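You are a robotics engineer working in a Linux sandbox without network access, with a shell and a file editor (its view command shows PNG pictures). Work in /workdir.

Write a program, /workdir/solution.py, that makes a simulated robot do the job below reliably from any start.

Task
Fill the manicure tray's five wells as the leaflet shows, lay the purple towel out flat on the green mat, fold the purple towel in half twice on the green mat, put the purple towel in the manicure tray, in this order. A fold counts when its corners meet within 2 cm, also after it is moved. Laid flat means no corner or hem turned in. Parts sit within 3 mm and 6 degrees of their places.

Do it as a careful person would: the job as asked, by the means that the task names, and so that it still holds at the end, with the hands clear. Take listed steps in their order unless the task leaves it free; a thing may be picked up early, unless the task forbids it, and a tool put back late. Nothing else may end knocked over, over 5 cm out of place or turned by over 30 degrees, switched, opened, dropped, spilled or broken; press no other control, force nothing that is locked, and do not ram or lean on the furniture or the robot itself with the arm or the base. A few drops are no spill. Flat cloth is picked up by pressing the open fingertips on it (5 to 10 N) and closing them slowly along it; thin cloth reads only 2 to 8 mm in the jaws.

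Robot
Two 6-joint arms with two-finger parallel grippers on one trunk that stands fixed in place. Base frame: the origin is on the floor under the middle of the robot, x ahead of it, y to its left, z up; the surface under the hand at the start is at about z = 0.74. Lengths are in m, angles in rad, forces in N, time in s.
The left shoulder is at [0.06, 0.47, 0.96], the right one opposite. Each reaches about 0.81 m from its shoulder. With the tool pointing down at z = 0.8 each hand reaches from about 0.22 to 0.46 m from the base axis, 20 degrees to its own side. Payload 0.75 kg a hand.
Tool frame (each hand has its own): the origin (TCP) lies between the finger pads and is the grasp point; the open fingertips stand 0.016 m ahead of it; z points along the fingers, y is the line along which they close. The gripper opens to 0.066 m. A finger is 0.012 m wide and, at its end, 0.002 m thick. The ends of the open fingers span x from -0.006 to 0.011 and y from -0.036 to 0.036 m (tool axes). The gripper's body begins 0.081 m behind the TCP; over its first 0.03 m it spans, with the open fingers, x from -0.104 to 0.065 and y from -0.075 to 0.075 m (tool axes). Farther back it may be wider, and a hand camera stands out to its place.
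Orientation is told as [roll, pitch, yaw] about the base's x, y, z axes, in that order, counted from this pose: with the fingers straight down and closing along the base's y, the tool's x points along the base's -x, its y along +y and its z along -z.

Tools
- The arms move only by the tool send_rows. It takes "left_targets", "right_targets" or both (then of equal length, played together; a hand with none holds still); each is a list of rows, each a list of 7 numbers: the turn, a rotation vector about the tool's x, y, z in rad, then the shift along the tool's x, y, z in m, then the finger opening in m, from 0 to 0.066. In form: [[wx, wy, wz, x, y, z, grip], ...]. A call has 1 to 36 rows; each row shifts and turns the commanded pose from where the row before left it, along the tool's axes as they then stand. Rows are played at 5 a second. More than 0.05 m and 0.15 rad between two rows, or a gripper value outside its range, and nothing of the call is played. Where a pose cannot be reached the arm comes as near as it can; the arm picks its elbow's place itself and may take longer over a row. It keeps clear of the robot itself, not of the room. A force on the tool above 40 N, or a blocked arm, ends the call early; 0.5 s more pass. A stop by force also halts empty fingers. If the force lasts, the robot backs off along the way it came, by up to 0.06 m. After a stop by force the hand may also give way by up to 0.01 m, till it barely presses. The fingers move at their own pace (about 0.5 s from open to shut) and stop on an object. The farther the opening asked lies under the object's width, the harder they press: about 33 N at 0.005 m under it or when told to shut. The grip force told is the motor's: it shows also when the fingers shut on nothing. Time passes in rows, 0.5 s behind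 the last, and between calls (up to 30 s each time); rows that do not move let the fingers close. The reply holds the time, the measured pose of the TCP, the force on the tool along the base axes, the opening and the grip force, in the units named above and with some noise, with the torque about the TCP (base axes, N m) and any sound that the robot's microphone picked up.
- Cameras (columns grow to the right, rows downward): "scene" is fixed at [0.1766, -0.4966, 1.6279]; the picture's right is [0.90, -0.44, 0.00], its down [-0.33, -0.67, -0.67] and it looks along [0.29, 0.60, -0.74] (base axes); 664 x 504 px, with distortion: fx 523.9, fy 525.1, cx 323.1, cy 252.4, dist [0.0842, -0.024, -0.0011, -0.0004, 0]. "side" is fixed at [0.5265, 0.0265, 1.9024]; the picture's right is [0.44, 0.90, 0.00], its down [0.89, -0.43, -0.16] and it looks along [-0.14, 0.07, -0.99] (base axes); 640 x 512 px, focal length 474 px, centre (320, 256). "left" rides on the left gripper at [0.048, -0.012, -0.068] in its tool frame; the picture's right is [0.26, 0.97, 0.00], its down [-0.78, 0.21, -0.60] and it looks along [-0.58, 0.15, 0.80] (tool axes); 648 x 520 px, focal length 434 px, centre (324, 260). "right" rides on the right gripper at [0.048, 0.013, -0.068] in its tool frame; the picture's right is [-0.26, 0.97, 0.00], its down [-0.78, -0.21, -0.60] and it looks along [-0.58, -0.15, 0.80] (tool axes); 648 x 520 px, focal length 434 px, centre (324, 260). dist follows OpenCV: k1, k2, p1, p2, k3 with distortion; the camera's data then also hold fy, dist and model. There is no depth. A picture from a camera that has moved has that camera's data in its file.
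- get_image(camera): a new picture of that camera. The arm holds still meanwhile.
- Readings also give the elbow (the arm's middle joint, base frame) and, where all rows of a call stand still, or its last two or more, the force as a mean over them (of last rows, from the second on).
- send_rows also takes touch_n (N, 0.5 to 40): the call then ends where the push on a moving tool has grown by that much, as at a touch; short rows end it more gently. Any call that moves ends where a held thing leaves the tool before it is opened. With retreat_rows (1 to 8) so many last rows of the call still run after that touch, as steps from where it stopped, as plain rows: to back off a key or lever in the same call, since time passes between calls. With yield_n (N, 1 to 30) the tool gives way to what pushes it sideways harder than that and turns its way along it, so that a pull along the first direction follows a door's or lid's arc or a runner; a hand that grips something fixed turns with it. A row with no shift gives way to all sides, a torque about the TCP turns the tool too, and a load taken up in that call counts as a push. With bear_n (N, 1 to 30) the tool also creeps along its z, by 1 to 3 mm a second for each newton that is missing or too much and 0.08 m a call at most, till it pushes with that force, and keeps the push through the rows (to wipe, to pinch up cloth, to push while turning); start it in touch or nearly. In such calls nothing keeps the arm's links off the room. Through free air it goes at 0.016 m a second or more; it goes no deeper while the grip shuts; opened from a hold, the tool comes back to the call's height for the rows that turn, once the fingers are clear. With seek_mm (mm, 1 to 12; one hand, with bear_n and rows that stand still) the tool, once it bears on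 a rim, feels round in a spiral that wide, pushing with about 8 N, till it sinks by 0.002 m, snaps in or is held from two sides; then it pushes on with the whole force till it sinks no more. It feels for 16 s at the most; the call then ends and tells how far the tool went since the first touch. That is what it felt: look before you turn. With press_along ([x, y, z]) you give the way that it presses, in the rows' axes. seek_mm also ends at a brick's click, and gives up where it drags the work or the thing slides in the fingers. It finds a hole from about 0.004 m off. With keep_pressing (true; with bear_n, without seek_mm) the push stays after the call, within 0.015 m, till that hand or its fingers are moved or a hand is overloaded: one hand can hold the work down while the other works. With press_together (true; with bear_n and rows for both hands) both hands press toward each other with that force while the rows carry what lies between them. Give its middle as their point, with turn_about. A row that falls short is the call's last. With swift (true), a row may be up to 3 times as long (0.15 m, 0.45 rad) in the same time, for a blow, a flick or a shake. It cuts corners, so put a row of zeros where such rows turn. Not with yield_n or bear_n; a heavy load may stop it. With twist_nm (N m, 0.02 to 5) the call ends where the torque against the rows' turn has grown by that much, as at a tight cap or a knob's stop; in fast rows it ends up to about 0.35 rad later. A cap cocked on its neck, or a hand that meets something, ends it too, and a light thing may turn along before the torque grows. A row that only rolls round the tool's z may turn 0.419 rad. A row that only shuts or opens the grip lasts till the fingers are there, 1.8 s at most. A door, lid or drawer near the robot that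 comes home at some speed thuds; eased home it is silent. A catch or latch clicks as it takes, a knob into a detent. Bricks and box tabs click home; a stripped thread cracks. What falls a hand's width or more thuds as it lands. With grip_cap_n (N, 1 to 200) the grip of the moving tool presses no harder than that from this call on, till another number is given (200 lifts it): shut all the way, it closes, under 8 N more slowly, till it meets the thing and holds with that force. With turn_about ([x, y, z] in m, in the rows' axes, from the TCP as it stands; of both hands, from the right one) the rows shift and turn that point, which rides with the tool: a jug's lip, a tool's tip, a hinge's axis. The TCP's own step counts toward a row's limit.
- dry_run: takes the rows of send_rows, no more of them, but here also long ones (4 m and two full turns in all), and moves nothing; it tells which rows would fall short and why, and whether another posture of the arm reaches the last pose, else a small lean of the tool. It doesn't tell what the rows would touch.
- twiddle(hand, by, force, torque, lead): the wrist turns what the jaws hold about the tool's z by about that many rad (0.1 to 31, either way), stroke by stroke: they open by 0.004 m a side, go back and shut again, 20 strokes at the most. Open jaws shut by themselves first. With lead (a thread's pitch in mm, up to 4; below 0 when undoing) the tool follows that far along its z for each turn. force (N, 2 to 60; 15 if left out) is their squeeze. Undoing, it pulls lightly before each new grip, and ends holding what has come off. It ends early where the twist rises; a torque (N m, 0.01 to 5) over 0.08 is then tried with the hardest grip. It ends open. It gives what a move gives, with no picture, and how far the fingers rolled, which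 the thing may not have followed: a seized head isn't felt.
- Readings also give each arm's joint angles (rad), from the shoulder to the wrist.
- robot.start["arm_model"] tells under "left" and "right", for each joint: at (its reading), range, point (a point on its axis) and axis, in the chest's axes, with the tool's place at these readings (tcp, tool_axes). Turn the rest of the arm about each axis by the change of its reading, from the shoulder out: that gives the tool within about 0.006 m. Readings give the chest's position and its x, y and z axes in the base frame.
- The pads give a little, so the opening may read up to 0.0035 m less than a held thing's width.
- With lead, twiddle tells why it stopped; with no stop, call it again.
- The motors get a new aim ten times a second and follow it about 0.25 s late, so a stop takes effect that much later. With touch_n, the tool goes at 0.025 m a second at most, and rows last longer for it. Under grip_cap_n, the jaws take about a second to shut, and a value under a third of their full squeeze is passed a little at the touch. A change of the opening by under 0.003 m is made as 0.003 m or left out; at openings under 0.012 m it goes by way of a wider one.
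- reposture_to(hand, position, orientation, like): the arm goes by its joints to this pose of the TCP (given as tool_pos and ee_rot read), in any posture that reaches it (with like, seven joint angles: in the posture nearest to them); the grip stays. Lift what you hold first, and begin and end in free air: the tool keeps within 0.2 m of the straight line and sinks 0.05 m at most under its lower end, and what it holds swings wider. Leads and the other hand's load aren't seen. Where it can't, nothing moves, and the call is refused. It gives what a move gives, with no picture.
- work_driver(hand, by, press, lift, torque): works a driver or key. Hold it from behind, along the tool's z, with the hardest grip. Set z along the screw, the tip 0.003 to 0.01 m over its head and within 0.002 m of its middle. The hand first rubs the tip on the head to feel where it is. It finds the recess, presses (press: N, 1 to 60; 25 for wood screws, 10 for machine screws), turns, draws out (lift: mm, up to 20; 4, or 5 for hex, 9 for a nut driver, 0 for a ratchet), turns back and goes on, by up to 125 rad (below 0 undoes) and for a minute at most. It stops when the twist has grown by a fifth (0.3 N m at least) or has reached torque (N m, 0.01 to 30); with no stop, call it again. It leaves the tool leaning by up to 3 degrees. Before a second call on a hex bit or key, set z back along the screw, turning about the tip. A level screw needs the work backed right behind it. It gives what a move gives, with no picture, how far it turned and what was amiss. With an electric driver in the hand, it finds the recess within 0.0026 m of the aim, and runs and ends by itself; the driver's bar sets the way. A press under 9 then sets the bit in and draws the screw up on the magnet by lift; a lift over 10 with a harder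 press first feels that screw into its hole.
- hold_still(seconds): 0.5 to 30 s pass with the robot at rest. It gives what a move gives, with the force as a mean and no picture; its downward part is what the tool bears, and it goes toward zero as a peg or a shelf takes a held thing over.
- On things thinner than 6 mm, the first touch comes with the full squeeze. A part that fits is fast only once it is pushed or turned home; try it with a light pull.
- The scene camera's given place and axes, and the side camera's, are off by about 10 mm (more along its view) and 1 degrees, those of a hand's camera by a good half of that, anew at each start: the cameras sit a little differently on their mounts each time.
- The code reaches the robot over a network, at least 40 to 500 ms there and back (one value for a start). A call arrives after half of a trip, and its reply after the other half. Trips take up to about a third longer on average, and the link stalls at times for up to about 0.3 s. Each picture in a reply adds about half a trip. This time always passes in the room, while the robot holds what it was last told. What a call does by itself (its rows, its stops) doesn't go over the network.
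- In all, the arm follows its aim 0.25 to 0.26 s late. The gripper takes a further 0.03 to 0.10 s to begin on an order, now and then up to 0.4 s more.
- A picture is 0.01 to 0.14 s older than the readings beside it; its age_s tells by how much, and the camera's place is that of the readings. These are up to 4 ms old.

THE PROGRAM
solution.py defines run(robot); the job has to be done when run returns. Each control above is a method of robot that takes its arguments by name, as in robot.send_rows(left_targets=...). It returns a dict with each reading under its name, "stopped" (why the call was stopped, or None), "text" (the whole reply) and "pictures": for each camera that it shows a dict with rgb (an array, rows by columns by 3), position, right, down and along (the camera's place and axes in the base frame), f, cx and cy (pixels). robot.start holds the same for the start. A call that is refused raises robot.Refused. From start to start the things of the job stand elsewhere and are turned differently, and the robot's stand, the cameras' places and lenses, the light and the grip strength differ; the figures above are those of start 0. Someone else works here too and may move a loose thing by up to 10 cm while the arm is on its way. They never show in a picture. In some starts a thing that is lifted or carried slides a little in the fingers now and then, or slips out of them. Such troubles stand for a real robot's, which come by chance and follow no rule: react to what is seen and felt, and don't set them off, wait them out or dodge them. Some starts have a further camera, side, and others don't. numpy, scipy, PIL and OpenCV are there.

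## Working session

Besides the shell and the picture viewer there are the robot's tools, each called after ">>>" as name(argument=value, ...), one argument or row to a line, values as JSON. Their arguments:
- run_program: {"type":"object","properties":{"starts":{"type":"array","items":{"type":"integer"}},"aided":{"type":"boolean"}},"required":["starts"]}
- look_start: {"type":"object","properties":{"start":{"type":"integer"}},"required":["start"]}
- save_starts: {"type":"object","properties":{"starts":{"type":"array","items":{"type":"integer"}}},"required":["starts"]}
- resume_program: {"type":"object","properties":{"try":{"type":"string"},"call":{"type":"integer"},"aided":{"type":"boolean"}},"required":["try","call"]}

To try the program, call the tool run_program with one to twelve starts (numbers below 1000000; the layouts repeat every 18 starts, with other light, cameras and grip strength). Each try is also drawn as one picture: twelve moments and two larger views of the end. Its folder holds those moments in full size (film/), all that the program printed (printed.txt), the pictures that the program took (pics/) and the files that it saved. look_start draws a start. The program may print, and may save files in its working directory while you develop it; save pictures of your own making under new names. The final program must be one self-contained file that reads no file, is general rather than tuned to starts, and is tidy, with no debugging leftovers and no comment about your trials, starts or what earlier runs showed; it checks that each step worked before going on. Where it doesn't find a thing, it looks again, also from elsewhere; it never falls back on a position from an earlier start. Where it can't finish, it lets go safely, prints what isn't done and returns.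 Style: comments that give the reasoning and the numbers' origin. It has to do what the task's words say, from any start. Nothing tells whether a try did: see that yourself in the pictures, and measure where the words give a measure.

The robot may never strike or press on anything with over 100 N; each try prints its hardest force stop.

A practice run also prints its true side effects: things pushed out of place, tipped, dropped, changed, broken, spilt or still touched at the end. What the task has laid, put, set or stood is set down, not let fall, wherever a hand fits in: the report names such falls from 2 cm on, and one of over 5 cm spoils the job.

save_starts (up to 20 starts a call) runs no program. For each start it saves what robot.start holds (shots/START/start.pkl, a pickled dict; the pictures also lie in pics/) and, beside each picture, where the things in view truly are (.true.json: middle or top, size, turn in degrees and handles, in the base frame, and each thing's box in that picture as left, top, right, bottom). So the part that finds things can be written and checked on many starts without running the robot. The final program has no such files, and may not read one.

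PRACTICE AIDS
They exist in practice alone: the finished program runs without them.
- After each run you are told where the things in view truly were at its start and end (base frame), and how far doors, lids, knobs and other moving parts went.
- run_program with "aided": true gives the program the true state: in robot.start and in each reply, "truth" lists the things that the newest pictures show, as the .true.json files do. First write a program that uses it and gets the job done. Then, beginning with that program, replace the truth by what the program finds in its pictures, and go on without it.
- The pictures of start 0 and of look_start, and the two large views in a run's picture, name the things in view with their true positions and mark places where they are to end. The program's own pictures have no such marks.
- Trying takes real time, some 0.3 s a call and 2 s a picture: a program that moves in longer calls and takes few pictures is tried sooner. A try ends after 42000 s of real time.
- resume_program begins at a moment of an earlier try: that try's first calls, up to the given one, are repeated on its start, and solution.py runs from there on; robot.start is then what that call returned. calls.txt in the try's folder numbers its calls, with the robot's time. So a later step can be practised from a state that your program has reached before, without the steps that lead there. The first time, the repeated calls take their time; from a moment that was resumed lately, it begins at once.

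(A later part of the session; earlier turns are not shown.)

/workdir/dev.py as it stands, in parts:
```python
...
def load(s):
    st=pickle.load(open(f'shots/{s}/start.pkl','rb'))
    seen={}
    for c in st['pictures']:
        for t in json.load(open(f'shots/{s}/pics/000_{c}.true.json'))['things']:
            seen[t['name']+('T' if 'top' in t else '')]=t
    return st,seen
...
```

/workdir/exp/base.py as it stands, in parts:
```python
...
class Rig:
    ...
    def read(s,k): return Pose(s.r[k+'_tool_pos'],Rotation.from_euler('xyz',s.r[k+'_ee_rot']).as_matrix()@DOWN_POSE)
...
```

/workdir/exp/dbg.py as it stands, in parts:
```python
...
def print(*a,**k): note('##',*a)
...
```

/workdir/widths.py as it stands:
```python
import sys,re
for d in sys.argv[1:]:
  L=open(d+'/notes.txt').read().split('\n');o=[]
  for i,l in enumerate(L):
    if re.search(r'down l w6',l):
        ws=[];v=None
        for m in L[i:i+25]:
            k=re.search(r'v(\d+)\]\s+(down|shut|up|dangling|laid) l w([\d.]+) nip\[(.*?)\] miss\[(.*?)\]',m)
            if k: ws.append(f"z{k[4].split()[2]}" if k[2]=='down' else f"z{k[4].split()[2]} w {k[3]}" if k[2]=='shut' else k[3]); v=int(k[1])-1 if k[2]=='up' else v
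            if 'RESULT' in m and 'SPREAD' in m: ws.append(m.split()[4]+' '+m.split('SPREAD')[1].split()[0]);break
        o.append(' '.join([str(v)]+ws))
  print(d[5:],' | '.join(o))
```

```bash
cd /workdir && python3 widths.py runs/04[3-9]* runs/05* | cut -c1-200; python3 - < exp/w4.py; python3 - <<'E'
import pickle,numpy as np
np.set_printoptions(precision=0,suppress=True,linewidth=200)
R=pickle.load(open('w2.pkl','rb'))
from scipy.spatial.distance import cdist
for n,run,z,c,C,out in R:
    O=[(o[0][2]*1000-740,o[1]) for o in out if o[1]>.23]
    sp=cdist(C[:,:2],C[:,:2]).max()*1000
    if sp<28 or (sp>100 and len(O)>1): print(n,'T' if c[1]>.3 else ' ',int(sp),C[:,2]*1000-740,' '.join('%.0f:%.2f'%o for o in sorted(O)))
E
```

```text
043_start18 140 z6 z8 w 10.7 10.1 9.9 9.9 even 19 | 147 z6 z8 w 10.7 10.4 10.1 10.1 stow 16
043_start19 142 z13 z14 w 9.2 8.6 8.6 8.5 even 19 | 149 z13 z13 w 9.7 9.4 9.1 9.0 stow 17 | 230 z13 z14 w 10.1 9.8 9.7 9.6 even 13 | 237 z12 z13 w 10.4 10.1 9.8 9.8 stow 13
043_start20 
043_start24 148 z10 z12 w 9.8 9.6 9.4 9.4 even 17 | 155 z9 z10 w 9.8 9.6 8.9 8.9 stow 19
043_start27 137 z3 z5 w 9.3 9.0 8.7 8.7 even 16 | 142 z3 z4 w 8.7 8.7 8.1 7.8 stow 19 | 185 z3 z4 w 8.1 7.8 7.5 7.2 even 51 | 192 z1 z3 w 8.7 8.4 7.5 7.2 stow 47
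043_start31 172 z12 z14 w 7.6 7.3 7.3 7.2 even 177 | 177 z11 z10 w 8.2 8.0 7.5 7.5 stow 142 | 230 z12 z14 w 8.4 8.3 7.7 7.6 even 178 | 235 z11 z10 w 8.2 7.6 7.2 7.2 stow 191
043_start33 145 z10 z12 w 10.0 9.6 9.2 9.2 even 16 | 152 z7 z10 w 10.0 9.6 9.6 9.2 stow 11 | 205 z8 z7 w 3.6 3.6 3.2 3.2 even 224 | None z3
044_start27 
045_start31 4 z12 z14 w 7.7 7.4 7.4 7.3 even 177
046_start27 
047_start31 4 z15 z14 w 8.6 8.4 8.3 8.1 even 20
048_start27 
049_start27 
050_start27 
051_start27 
052_start27 
053_start27 
054_start20 156 z14 z13 w 8.0 8.0 7.6 7.6 even 51 | 161 z14 z17 w 8.8 8.4 8.0 8.0 stow 57 | 221 z14 z13 w 9.6 9.6 9.2 9.2 even 20 | 226 z13 z13 w 8.8 8.8 8.4 8.4 stow 22
054_start22 
054_start23 156 z13 z12 w 8.8 8.3 7.8 7.5 even 27 | 163 z12 z12 w 8.6 8.4 8.1 8.1 stow 27
054_start26 176 z7 z7 w 9.1 8.8 8.4 8.0 even 25 | 181 z6 z8 w 8.8 8.4 8.4 8.0 stow 25 | 237 z8 z8 w 8.0 7.7 7.7 7.3 even 25 | 242 z7 z7 w 9.5 9.5 9.1 8.8 stow 31
054_start30 144 z11 z5 w 3.5 3.5 3.2 2.6 even 275 | 163 z9 z3 z3 w 3.5 3.2 z3 z3 w 3.8 3.8 | 186 z11 z10 w 9.0 8.6 8.6 8.6 even 33 | 191 z9 z9 w 9.0 8.6 8.6 8.3 stow 34
054_start31 154 z16 z15 w 8.7 8.5 8.3 8.3 even 156 | 159 z13 z9 w 7.5 6.4 6.4 6.4 stow 267 | 215 z16 z14 w 11.3 9.9 9.7 9.8 even 33 | 220 z14 z14 w 9.8 9.4 8.8 8.8 stow 37
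054_start35 135 z14 z12 w 8.2 8.2 6.8 6.8 even 143 | 140 z13 z10 w 4.8 4.8 4.4 4.4 stow 136 | 190 z14 z13 w 8.8 8.5 8.2 7.8 even 42 | 195 z12 z10 w 11.6 10.2 9.9 9.2 stow 48
055_start31 
056_start31 
057_start27 
058_start27 
059_start22 
layer 0 [0.   0.   0.   0.   0.22]
layer 1 [0.05 0.34 0.45 0.57 0.64]
layer 2 [0.26 0.39 0.46 0.53 0.63]
layer 3 [0.22 0.33 0.35 0.44 0.5 ]
false [0.   0.16 0.2  0.22 0.28] [51, 3, 27, 47, 56] err [ 0.1   0.12 -0.1 ] [0.98 0.96 1.99]
weak top [47, 52, 44, 74, 88, 4]
0.25 [-9.3 -8.1 -2.5 -0.   1.3  1.9 47.2]
0.35 [-32.9 -12.   -6.1  -0.3   0.9   1.3   1.7]
0.45 [-37.3 -32.  -24.6  -2.1   0.4   1.1   1.7]
2   24 [ 6. 15. 27. 29.] 13:0.30 13:0.73 22:0.32 25:0.56 32:0.25
3   19 [ 6. 13. 21. 28.] 10:0.63 19:0.47 25:0.54
4 T 15 [ 9. 12. 19. 32.] 13:0.54 20:0.26 31:0.50
7   17 [ 6. 16. 21. 27.] 20:0.61 25:0.50
8   18 [ 7. 25. 33. 38.] 23:0.32 31:0.67 35:0.52
9 T 17 [ 9. 17. 28. 30.] 
12   18 [ 6. 11. 22. 25.] 5:0.23 13:0.59 20:0.51 23:0.40
13   13 [ 6. 11. 20. 25.] 11:0.70 20:0.55 23:0.46 26:0.25
14 T 13 [ 9. 13. 20. 29.] 
17   17 [ 6. 13. 20. 30.] 10:0.64 16:0.27 16:0.28 22:0.43 28:0.48
18   17 [ 6. 11. 16. 28.] 11:0.53 13:0.51 23:0.50 26:0.23
19 T 19 [ 9. 10. 20. 31.] 11:0.49 20:0.54 25:0.30 32:0.33
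22   20 [ 6. 12. 17. 30.] 11:0.60 16:0.52 28:0.43
23   16 [ 6. 10. 15. 30.] 11:0.66 16:0.55 26:0.44
24 T 19 [ 9. 12. 14. 32.] 16:0.35 31:0.35 32:0.32
32   19 [ 6. 11. 15. 24.] 8:0.65 16:0.48 25:0.34
33   176 [ 6.  6.  6. 23.] 10:0.47 10:0.68 23:0.31
34 T 142 [ 9.  9. 26. 33.] 10:0.29 23:0.25 25:0.38 31:0.30 31:0.51
37   22 [ 6.  9. 28. 29.] 8:0.70 23:0.52 28:0.52 32:0.26
38   178 [ 6.  6. 12. 21.] 7:0.51 11:0.50 22:0.41
42   17 [ 6. 13. 23. 29.] 11:0.42 19:0.52 25:0.51 26:0.25 31:0.26
43   16 [ 6. 11. 25. 35.] 10:0.45 16:0.29 23:0.63 31:0.55
44 T 11 [ 9. 14. 24. 31.] 17:0.62 32:0.32
50   177 [ 6.  6.  8. 21.] 7:0.65 10:0.62 22:0.30
52   20 [ 6.  8. 12. 25.] 7:0.64 14:0.68 20:0.33
61   18 [ 6. 11. 23. 28.] 8:0.54 20:0.25 20:0.53 25:0.48
62   20 [ 6. 11. 20. 27.] 10:0.62 17:0.51 22:0.46 25:0.24 28:0.33
63 T 21 [ 9. 16. 27. 32.] 17:0.58 23:0.51 34:0.30
66   16 [ 6. 13. 19. 29.] 8:0.63 16:0.52 26:0.45
67   27 [ 6.  6. 13. 29.] 5:0.57 10:0.67 25:0.27
68 T 27 [ 9.  9. 18. 29.] 10:0.52 16:0.59 28:0.30
73   15 [ 6. 15. 25. 27.] 22:0.59 26:0.53
74   24 [11. 16. 21. 29.] 7:0.36 10:0.37 17:0.64 32:0.30
75 T 24 [10. 16. 26. 31.] 13:0.28 22:0.57 29:0.39
78   26 [ 6. 14. 16. 28.] 10:0.68 14:0.64 17:0.23 23:0.49 29:0.33
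79   25 [ 6.  8. 13. 28.] 8:0.58 10:0.63 31:0.42
84   274 [6. 6. 7. 9.] 7:0.68 13:0.24
92   18 [ 6. 11. 14. 29.] 16:0.72 28:0.38
93   156 [ 6.  6.  8. 24.] 10:0.56 23:0.55
102   19 [ 6. 12. 20. 29.] 17:0.27 17:0.66 25:0.28 28:0.49
103   143 [ 6.  6. 14. 23.] 11:0.72 14:0.31 26:0.51
104 T 135 [ 8.  9.  9. 22.] 10:0.55 20:0.31
```

```bash
cd /workdir && python3 - <<'E'
import glob,re,numpy as np
for f in sorted(glob.glob('runs/*/notes.txt')):
    L=open(f).read().split('\n');last=None
    for i,l in enumerate(L):
        if 'footprint' in l and 'open' in l: last=l
        if 'flat? True' in l and last:
            C=np.array([list(map(int,c.split(','))) for c in last.split('|')[1].split()[:4]])
            a,b=C[1]-C[0],C[2]-C[1];h=np.sign(a[0]*b[1]-a[1]*b[0])
            print(f[5:16],'hand %+d'%h,'c0 at',('near' if C[0,0]<C[:,0].mean() else 'far '),end=' ')
            for m in L[i+1:]:
                if 'flat? True' in m: break
                if 'RESULT fold' in m or 'RESULT even' in m: print(m.split('RESULT')[1].split('|')[0],end='')
            print()
E
```

```text
015_start20 hand -1 c0 at near 
015_start21 hand +1 c0 at near 
015_start25 hand +1 c0 at far  
015_start29 hand +1 c0 at far  
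015_start31 hand -1 c0 at near 
042_start5/ hand -1 c0 at far   fold1 A -1,0 B -22,14  fold2 A 0,0 B -26,0 B-A 24,0 SPREAD 37 
043_start18 hand +1 c0 at far   fold1 A 8,-1 B 14,1  fold2 A 9,-2 B 17,11 B-A 10,5 SPREAD 25  even A 10,1 B 9,15 B-A 8,1 SPREAD 19 
043_start18 hand +1 c0 at far  
043_start18 hand +1 c0 at far  
043_start19 hand -1 c0 at near  fold1 A 4,1 B 5,3  fold2 A 4,1 B 2,17 B-A 4,-1 SPREAD 17  even A 16,6 B -2,16 B-A -3,-5 SPREAD 19 
043_start19 hand +1 c0 at far   fold1 A 4,0 B 7,2  fold2 A 4,0 B 2,13 B-A -2,12 SPREAD 18  even A 2,3 B -4,12 B-A -2,6 SPREAD 13 
043_start24 hand -1 c0 at near  fold1 A 6,2 B 10,5  fold2 A 5,2 B 2,17 B-A 6,3 SPREAD 17  even A 0,5 B -2,10 B-A 10,-5 SPREAD 17 
043_start27 hand -1 c0 at near  fold1 A 5,3 B 10,3  fold2 A 5,1 B 7,20 B-A 8,-5 SPREAD 21  even A 2,6 B 1,14 B-A 13,-2 SPREAD 16 
043_start27 hand +1 c0 at far   fold1 A 6,-5 B 2,-5  fold2 A 7,-5 B 2,28 B-A 28,6 SPREAD 37  even A 1,4 B -11,28 B-A 44,-1 SPREAD 51 
043_start31 hand -1 c0 at far   fold1 A 12,0 B 5,0  fold2 A 11,-2 B 4,19 B-A 6,2 SPREAD 19  even A 159,77 B -2,10 B-A -66,-43 SPREAD 177 
043_start31 hand +1 c0 at near  fold1 A 11,-1 B 8,2  fold2 A 11,0 B 9,17 B-A 6,7 SPREAD 23  even A 138,113 B -5,12 B-A -58,-56 SPREAD 178 
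043_start33 hand -1 c0 at near  fold1 A 8,-1 B 9,-2  fold2 A 8,0 B 2,17 B-A 1,2 SPREAD 17  even A 14,0 B 2,16 B-A -5,4 SPREAD 16 
043_start33 hand +1 c0 at far   fold1 A 7,-2 B 4,0  fold2 A 7,-3 B 8,28 B-A 34,3 SPREAD 44  even A 20,169 B 6,-8 B-A -38,133 SPREAD 224 
054_start20 hand +1 c0 at near  fold1 A 4,-4 B 6,-1  fold2 A 4,-3 B 1,34 B-A 20,-11 SPREAD 37  even A -14,-8 B -5,28 B-A 14,-32 SPREAD 51 
054_start20 hand -1 c0 at far   fold1 A 8,0 B 3,2  fold2 A 8,-1 B 0,17 B-A 6,-6 SPREAD 18  even A 5,3 B -3,16 B-A 13,-5 SPREAD 20 
054_start23 hand -1 c0 at far   fold1 A 12,2 B 2,6  fold2 A 11,1 B -3,16 B-A 3,-2 SPREAD 16  even A 18,15 B -10,14 B-A -2,-12 SPREAD 27 
054_start23 hand +1 c0 at near  fold1 A 3,0 B 6,3 
054_start26 hand +1 c0 at far   fold1 A 1,-2 B 6,2  fold2 A 2,-1 B 0,15 B-A -3,0 SPREAD 15  even A -2,5 B -2,13 B-A 5,-15 SPREAD 25 
054_start26 hand -1 c0 at near  fold1 A 6,3 B 7,4  fold2 A 5,2 B 0,16 B-A 16,-11 SPREAD 26  even A 9,1 B -8,8 B-A 14,-8 SPREAD 25 
054_start30 hand +1 c0 at far   fold1 A 5,-2 B 4,0  fold2 A 5,-3 B 2,23 B-A 34,-9 SPREAD 41  even A 65,21 B -70,-74 B-A 132,141 SPREAD 275 
054_start30 hand +1 c0 at near  fold1 A 1,-3 B 5,0  fold2 A 1,-3 B -10,28 B-A 7,2 SPREAD 30  even A -2,2 B -20,26 B-A 15,-2 SPREAD 33 
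054_start31 hand -1 c0 at near  fold1 A 7,3 B 5,6  fold2 A 7,3 B 6,16 B-A -11,3 SPREAD 18  even A 118,81 B 0,12 B-A -66,-47 SPREAD 156 
054_start31 hand +1 c0 at far   fold1 A 6,-7 B 7,-3  fold2 A 6,-5 B -8,30 B-A 9,8 SPREAD 31  even A 5,3 B -17,27 B-A 17,-5 SPREAD 33 
054_start35 hand -1 c0 at near  fold1 A -1,4 B 14,4  fold2 A 0,4 B 12,15 B-A -3,7 SPREAD 19  even A 124,53 B 7,12 B-A -65,-26 SPREAD 143 
054_start35 hand +1 c0 at far   fold1 A 5,-3 B 4,-5  fold2 A 6,-4 B -8,28 B-A 18,-7 SPREAD 33  even A 3,1 B -15,18 B-A 28,-10 SPREAD 42 
```

```bash
cd /workdir && cat src/c_calib.py; sed -n 60,179p src/a_kin.py; cat ed.py
```

```text
# ======================================================================================
# Calibration: where the hands and the cameras truly are
# ======================================================================================

# The mat and the tray serve as calibration targets. Sizes measured in pictures; the tray's
# x axis points to its row of wells.
LANDMARKS = {"mat": np.array([0.369, 0.469, 0.0022]), "tray": np.array([0.275, 0.255, 0.0217])}

# Cross sections of a finger in mm (z, x from, x to, y from, y to; y counts outward from the
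# jaw's face), fitted to the fingers' outline in the hand cameras.
FINGER = np.array([[16, -1.8, 8.2, 0.1, 1.7], [-24, -14.1, 16.8, 3.2, 18.1], [-33, -18, 27, 4, 23],
                   [-45, -24, 31, 5, 25], [-55, -24, 29, 5, 26], [-81, -22, 22, 5, 26]]) / 1000
FINGER_MIDDLE = 0.003   # the fingertips' middle lies this far along the tool's x

# One standard deviation of each thing that may be wrong with an arm's readings. Together they
# give the few millimetres and 2 to 6 degrees that the data sheet names.
ARM_SPREAD = np.r_[0.015, 0.008, 0.01, 0.05, 0.03, 0.06,      # joint zeros, rad
                   1e-4, 0.0007, 0.002, 0.006, 0.01, 0.02,    # sag, rad per N m
                   [0.004] * 6,                               # gear ratios
                   [0.008] * 3, [0.002] * 3,                  # turn and place of the hand on the wrist
                   [0.005] * 3]                               # place of the shoulder
FIXED_CAMERA_SPREAD = np.r_[[0.02] * 3, [0.015] * 3]
PLAY_SPREAD = np.r_[[0.0015] * 3, [0.0004] * 3]               # what no model foresees, per picture
UNKNOWN_PLACE = np.array([0.05, 0.05, 0.2])
EDGE_NOISE = 2.0    # pixels; generous, because neighbouring edge points err together


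def finger_corners(sections, width, sign):
    return np.array([[x, sign * (y + width / 2), z] for z, x0, x1, y0, y1 in sections
                     for x in (x0, x1) for y in (y0, y1)])


def fit_camera_mount(views, told_mount):
    """The camera's pose in the tool frame, from the outline of the open fingers."""
    # Across pictures the background averages out, while the black fingers stay put.
    bright = np.mean([view.value for view in views], axis=0)
    dark = bright < 0.55 * np.median(bright[:100])
    points, normals = (np.vstack(part) for part in zip(*[outlines(b)[0] for b in blobs(dark, 3000)[:2]]))
    steps = np.arange(-4.0, 4.01, 0.5)
    profile = sample(bright, points[:, None] + steps[:, None] * normals[:, None])
    rise = profile[:, -1:] - profile[:, :1]
    inside = np.clip((profile[:, -1:] - profile) / (np.abs(rise) + 1e-6), 0, 1)
    points = points + normals * (steps[0] - 0.25 + 0.5 * inside.sum(1))[:, None]
    points = points[views[0].shows(points, 6) & (rise[:, 0] > 0.1) & (points[:, 1] < 400)][::2]
    wedge = [FINGER[0], FINGER[0] + 1.3 * (FINGER[1] - FINGER[0])]   # the straight part that shows

    def gaps(twist):
        return np.min([hull_gap(points, views[0].project(finger_corners(wedge, OPEN, sign), told_mount.nudged(twist)))
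                       for sign in (-1, 1)], axis=0) / EDGE_NOISE

    twist, _ = robust_fit(gaps, np.zeros(6), [0.006] * 3 + [0.007] * 3, [40, 30, 20, 10, 5, 3, 2, 1, 1, 0.7])
    return told_mount.nudged(twist)


def gravity_torques(points, axes, tool):
    """Rough weight torque on each joint; the masses need only be in proportion."""
    masses = ((1, 0.8, (points[1] + points[2]) / 2), (2, 0.7, (points[2] + points[3]) / 2),
              (4, 0.3, tool.outer([0, 0, -0.16])), (5, 0.5, tool.outer([-0.015, 0, -0.1])))
    torques = np.zeros(6)
    for last, mass, centre in masses:
        arms = centre - points
        torques[:last + 1] += 9.81 * mass * (axes[:, 1] * arms[:, 0] - axes[:, 0] * arms[:, 1])[:last + 1]
    return torques


def outline_gap(rays, eye, landmark):
    """Angle by which a camera's rays pass outside a landmark; `eye` is its pose in that one's frame."""
    size = LANDMARKS[landmark]
    return box_gap(rays @ eye.R.T, eye.p, size * [-0.5, -0.5, 0], size * [0.5, 0.5, 1])


class Calibration:
    """A running least-squares estimate of the arms' errors, the fixed cameras and the landmarks."""

    def __init__(self, start):
        spreads = {name: ARM_SPREAD if name in SHOULDER else FIXED_CAMERA_SPREAD for name in start["pictures"]}
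        spreads.update({name: UNKNOWN_PLACE for name in LANDMARKS})
        ends = np.cumsum([len(spread) for spread in spreads.values()])
        self.slot = {name: slice(end - len(spreads[name]), end) for name, end in zip(spreads, ends)}
        self.x = np.zeros(ends[-1])
        self.cov = np.diag(np.concatenate(list(spreads.values())) ** 2)
        self.told_mount = {side: read_pose(start, side).inv() @ View(side, start["pictures"][side]).told
                           for side in SHOULDER}
        self.mount = dict(self.told_mount)

    def frame(self, landmark, x=None):
        place = (self.x if x is None else x)[self.slot[landmark]]
        return Pose(at_height(place, TABLE_Z), turn_z(place[2]))

    def put(self, landmark, place):
        """Start a landmark afresh from a rough (x, y, yaw)."""
        self.x[self.slot[landmark]] = place
        self.loosen(landmark, UNKNOWN_PLACE)

    def loosen(self, name, spread):
        self.cov[self.slot[name], self.slot[name]] += np.diag(np.square(spread))

    def true_tool(self, side, read, joints, x=None):
        """Where the tool is, given where it is read."""
        e = (self.x if x is None else x)[self.slot[side]]
        points, axes, plain = joint_frames(side, joints)
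        bent = joints + e[:6] + e[6:12] * gravity_torques(points, axes, plain) + e[12:18] * joints
        tool = joint_frames(side, bent)[2] @ plain.inv() @ read @ Pose(e[21:24], turn(e[18:21]))
        return tool.shifted(e[24:27])

    def reading_for(self, side, tool):
        """The inverse of true_tool."""
        read = tool
        for _ in range(3):
            read = read @ self.true_tool(side, read, joints_for(side, read)).inv() @ tool
        return read

    def camera_pose(self, view, x=None):
        name = view.camera
        if name not in SHOULDER:
            return view.told.nudged((self.x if x is None else x)[self.slot[name]])
        return self.true_tool(name, view.told @ self.told_mount[name].inv(), view.joints, x) @ self.mount[name]

    def _slopes(self, view):
        """The camera's twist for a unit change of each unknown."""
        slopes = np.zeros((len(self.x), 6))
        if view.camera not in SHOULDER:
            slopes[self.slot[view.camera]] = np.eye(6)
            return slopes
        points, axes, tool = joint_frames(view.camera, view.joints)
        by_joint = np.c_[axes, np.cross(axes, view.pose.p - points)]
        still = np.zeros((3, 3))
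        slopes[self.slot[view.camera]] = np.vstack([
            by_joint, by_joint * gravity_torques(points, axes, tool)[:, None], by_joint * view.joints[:, None],
            np.c_[tool.R.T, np.cross(tool.R.T, view.pose.p - tool.p)], np.c_[still, tool.R.T], np.c_[still, np.eye(3)]])
        return slopes

    def gaps(self, view, landmark, pose=None, x=None):
        """Pixels by which a view's edge points miss a landmark's outline."""
        eye = self.frame(landmark, x).inv() @ (pose or view.pose)
        return view.f * outline_gap(view.marks[landmark], eye, landmark)

    def adjust(self, views, scales, learn=True):
        """Fit all unknowns to the views' landmark edges; `scales` as in robust_fit.

        Each view also gets a little play of its own, which is eliminated before each solve.
        With `learn` the result becomes the prior for later views.
        """
        x, prior = self.x.copy(), np.linalg.inv(self.cov)
        play = np.zeros((len(views), 6))
        for scale in scales:
            normal, pull, own = prior.copy(), prior @ (self.x - x), []
            for view, twist in zip(views, play):
                view.pose = self.camera_pose(view, x).nudged(twist)
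                slopes = self._slopes(view)
                own_normal, own_pull, link = np.diag(PLAY_SPREAD ** -2), -twist / PLAY_SPREAD ** 2, 0 * slopes
                for landmark in view.marks:
                    gaps = self.gaps(view, landmark, x=x)
                    rates = np.array([self.gaps(view, landmark, view.pose.nudged(step), x) - gaps
                                      for step in np.eye(6) * 1e-5]) / 1e-5
                    weighted = rates / (EDGE_NOISE * (1 + (gaps / scale) ** 2)) ** 2
                    square, miss = weighted @ rates.T, weighted @ gaps
                    both = slopes.copy()   # moving the landmark is the same as moving the camera back
                    both[self.slot[landmark]] = -np.array([
                        [0, 0, 0, 1, 0, 0], [0, 0, 0, 0, 1, 0],
                        [*UP, *np.cross(UP, view.pose.p - self.frame(landmark, x).p)]])
                    normal += both @ square @ both.T
                    pull -= both @ miss
                    own_normal, own_pull, link = own_normal + square, own_pull - miss, link + both @ square
                own_cov = np.linalg.inv(own_normal)
                normal -= link @ own_cov @ link.T
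                pull -= link @ own_cov @ own_pull
                own.append((own_cov, own_pull, link))
            step = np.linalg.solve(normal, pull)
            x += step
            play += [own_cov @ (own_pull - link.T @ step) for own_cov, own_pull, link in own]
        for view, twist in zip(views, play):
            view.pose = self.camera_pose(view, x).nudged(twist)
        if learn:
            self.x, self.cov = x, np.linalg.inv(normal)
        return x


def read_pose(reply, side):
    return Pose(reply[side + "_tool_pos"], Rotation.from_euler("xyz", reply[side + "_ee_rot"]).as_matrix() @ DOWN_POSE)


def read_joints(reply, side):
    return np.delete(reply[side + "_joint angles"], 2)   # the third of the seven is a dummy


def bare_table(view):
    return (view.sat < 0.19) & (view.value > 0.25)


def mark_landmark(view, landmark, frame, slack, clutter=False):
    """Note in the view the rays along the outline of a landmark that lies within `slack` of `frame`.

    `clutter` masks the things whose own outlines must not be taken for it.
    """
    size = LANDMARKS[landmark]
    mask = np.zeros(view.shape, bool)
    for patch in blobs(view.paint("green" if landmark == "mat" else "wood") & ~view.hidden, 200):
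        spots = frame.inner(view.on_level(np.argwhere(patch)[::15, ::-1], TABLE_Z + size[2] / 2))
        if np.mean(np.all(np.abs(spots[:, :2]) < size[:2] / 2 + slack, axis=1)) > 0.6:
            mask |= patch
    ground = bare_table(view) if landmark == "mat" else bare_table(view) | view.paint("green")
    points = view.edge_points(mask, ground & np.logical_not(clutter))
    view.marks.pop(landmark, None)
    if len(points) >= 20:
        view.marks[landmark] = view.rays(points)


def tray_votes(view, frame, clutter):
    """For pixels 4 to 20 mm inside and outside the tray's expected outline, whether they bear it out."""
    pixels = np.argwhere(~(view.hidden | clutter)[::5, ::5]) * 5
    rows, columns = pixels.T
    spots = view.on_level(pixels[:, ::-1], TABLE_Z)
    gaps = outline_gap(view.rays(pixels[:, ::-1]), frame.inv() @ view.pose, "tray") * norm(spots - view.pose.p)
    wood, ground = view.paint("wood")[rows, columns], (bare_table(view) | view.paint("green"))[rows, columns]
    telling = (np.abs(np.abs(gaps) - 0.012) < 0.008) & (wood | ground) & (norm(spots - frame.p) < 0.3)
    return (wood == (gaps < 0))[telling]


class Grid:
    """A map of part of the table, seen from above; rows run along x, columns along y."""

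    def __init__(self, low, high, cell):
        self.low, self.cell = np.asarray(low, float)[:2], cell
        self.xy = np.stack(np.meshgrid(np.arange(low[0], high[0], cell), np.arange(low[1], high[1], cell),
                                       indexing="ij"), axis=-1)
        self.shape = self.xy.shape[:2]

    def cells(self, xy):
        """(column, row) of points, as `sample` and OpenCV take them."""
        return ((np.asarray(xy)[..., :2] - self.low) / self.cell)[..., ::-1]

    def points(self, cells):
        return np.asarray(cells)[..., ::-1] * self.cell + self.low


WORK_AREA = ((0.12, -0.75), (0.92, 0.9))   # all of the table that either arm can reach


def search_landmark(views, landmark):
    """Rough (x, y, yaw) of the mat or the tray anywhere in the work area, or None."""
    size, grid = LANDMARKS[landmark], Grid(*WORK_AREA, 0.005)
    votes, seen = np.zeros(grid.shape), np.zeros(grid.shape)
    for view in views:
        pixels = view.project(at_height(grid.xy, TABLE_Z + size[2] * 0.7))
        vote = view.paint("green" if landmark == "mat" else "wood").astype(float) - bare_table(view)
        vote = sample(vote, pixels) * view.shows(pixels)
        votes, seen = votes + vote, seen + np.abs(vote)
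    votes = (votes / np.maximum(seen, 1)).astype(np.float32)
    offsets = Grid((-0.35, -0.35), (0.3525, 0.3525), grid.cell).xy
    best = (0.45, None)   # a clear view of the real thing scores near 1
    for yaw in np.radians(np.arange(-90, 90, 3)):
        beyond = (np.abs(offsets @ turn_z(yaw)[:2, :2]) - size[:2] / 2).max(axis=-1)
        inside, rim = beyond < 0, (beyond >= 0) & (beyond < 0.025)
        score = cv2.filter2D(votes, -1, (0.7 * inside / inside.sum() - 0.3 * rim / rim.sum()).astype(np.float32),
                             borderType=cv2.BORDER_CONSTANT)
        if score.max() > best[0]:
            best = (score.max(), np.r_[grid.xy.reshape(-1, 2)[score.argmax()], yaw])
    return best[1]

def at_height(xy, z):
    xy = np.asarray(xy, float)[..., :2]
    return np.concatenate([xy, np.broadcast_to(np.asarray(z, float)[..., None], xy.shape[:-1] + (1,))], axis=-1)


def turn(rotvec):
    return cv2.Rodrigues(np.asarray(rotvec, float))[0]


def turn_of(matrix):
    return Rotation.from_matrix(matrix).as_rotvec()


def turn_z(angle):
    return turn(UP * angle)


class Pose:
    """A place and three axes (the columns of R) in some outer frame."""

    def __init__(self, p, R):
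        self.p, self.R = np.array(p, float), np.array(R, float)

    def __matmul__(self, other):
        return Pose(self.p + self.R @ other.p, self.R @ other.R)

    def inv(self):
        return Pose(-self.R.T @ self.p, self.R.T)

    def outer(self, points):
        return np.asarray(points) @ self.R.T + self.p

    def inner(self, points):
        return (np.asarray(points) - self.p) @ self.R

    def shifted(self, shift):
        return Pose(self.p + shift, self.R)

    def nudged(self, twist):
        """Turned by twist[:3] about its own origin and shifted by twist[3:], both in outer axes."""
        return Pose(self.p + twist[3:], turn(twist[:3]) @ self.R)

    def twist_to(self, other):
        return np.r_[turn_of(other.R @ self.R.T), other.p - self.p]

    def ahead(self, distance):
        return self.shifted(self.R[:, 2] * distance)

    def blend(self, other, share):
        return Pose(self.p + share * (other.p - self.p), self.R @ turn(share * turn_of(self.R.T @ other.R)))


def tool_axes(yaw, lean=0.0, lean_to=0.0):
    """Fingers down, camera facing `yaw`, then the fingertips swung by `lean` towards `lean_to`."""
    return turn(lean * np.array([np.sin(lean_to), -np.cos(lean_to), 0.0])) @ turn_z(yaw) @ DOWN_POSE


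def joint_frames(side, q):
    """A point on each joint's axis, the axes, and the tool's pose, for six joint angles."""
    m = MIRROR[side]
    chain = (((0, 0, 0), (0, 0, m)), ((0, 0, 0), (0, 1, 0)), (UPPER_ARM, (0, 1, 0)),
             ((0, 0, FOREARM), (0, 0, m)), ((0, 0, 0), (0, 1, 0)), ((0, 0, 0), (0, 0, m)))
    p, R, points, axes = SHOULDER[side], np.eye(3), [], []
    for (link, axis), angle in zip(chain, q):
        p = p + R @ link
        points.append(p)
        axes.append(R @ axis)
        R = R @ turn(np.multiply(axis, angle))
    return np.array(points), np.array(axes), Pose(p + R[:, 2] * HAND, R)


def joints_for(side, pose):
    """Elbow-up joint angles for a tool pose; beyond the arm's length, those of the straight arm."""
    w = pose.p - HAND * pose.R[:, 2] - SHOULDER[side]
    upper, crank = norm(UPPER_ARM), np.arctan2(UPPER_ARM[0], UPPER_ARM[2])
    cos_bend = np.clip((w @ w - upper ** 2 - FOREARM ** 2) / (2 * upper * FOREARM), -1, 1)
    bend, swing = np.arccos(cos_bend), heading(w)
    lift = (np.arctan2(norm(w[:2]), w[2]) - crank
            - np.arctan2(FOREARM * np.sin(bend), upper + FOREARM * cos_bend))
    R = (turn_z(swing) @ turn([0, lift + bend + crank, 0])).T @ pose.R
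    m = MIRROR[side]
    return np.array([m * swing, lift, bend + crank, m * np.arctan2(R[1, 2], R[0, 2]),
                     np.arccos(np.clip(R[2, 2], -1, 1)), m * np.arctan2(R[2, 1], -R[2, 0])])


def outward(side, point):
    """The level direction in which the arm stretches to get to a point."""
    return at_height(unit(np.asarray(point)[:2] - SHOULDER[side][:2]), 0.0)


def reachable(side, pose, spare=0.012, reserve=0.0):
    """Whether the arm gets there with `spare` metres of stretch left for corrections."""
    q = joints_for(side, pose.shifted(outward(side, pose.p) * spare))
    return bool(np.all(q > JOINT_LOW - reserve) and np.all(q < JOINT_HIGH + reserve))


def attainable(side, pose):
    """Whether a pose may be commanded. A straighter arm than this reads false forces, and its elbow may snap through."""
    return reachable(side, pose, 0.004, RESERVE)


def drawn_in(side, pose):
    """The pose, shifted towards the shoulder if the wrist would else come within 4 mm of full stretch."""
    wrist = pose.p - HAND * pose.R[:, 2] - SHOULDER[side]
    return pose.shifted(unit(wrist) * min(0.0, norm(UPPER_ARM) + FOREARM - 0.004 - norm(wrist)))


def within_reach(side, pose):
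    """The pose itself, or else one that is drawn in and turned towards an easy lean as little as need be."""
    if attainable(side, pose):
        return pose
    way = outward(side, pose.p)
    swing = np.cross(pose.R[:, 2], unit(0.7 * way - UP))
    for amount in np.linspace(0.1, 3.0, 60) ** 2:
        for back, share in ((0.05, 0.0), (0.0, 1.0), (0.035, 0.7)):
            nearer = pose.nudged(np.r_[swing * min(share * amount, 1.2), -way * back * amount])
            if attainable(side, nearer):
                return nearer
    return joint_frames(side, np.clip(joints_for(side, pose), JOINT_LOW, JOINT_HIGH))[2]
class Ed:
    def __init__(s,f): s.f='/workdir/src/'+f; s.s=open(s.f).read()
    def __enter__(s): return s
    def __exit__(s,t,*a):
        if t is None: open(s.f,'w').write(s.s)
    def __call__(s,a,b):
        assert s.s.count(a)==1,(s.s.count(a),a)
        s.s=s.s.replace(a,b)
    def between(s,a,b,new):
        assert s.s.count(a)==1,(s.s.count(a),a)
        i=s.s.index(a);j=s.s.index(b,i+1) if b else len(s.s);s.s=s.s[:i]+new+s.s[j:]
```

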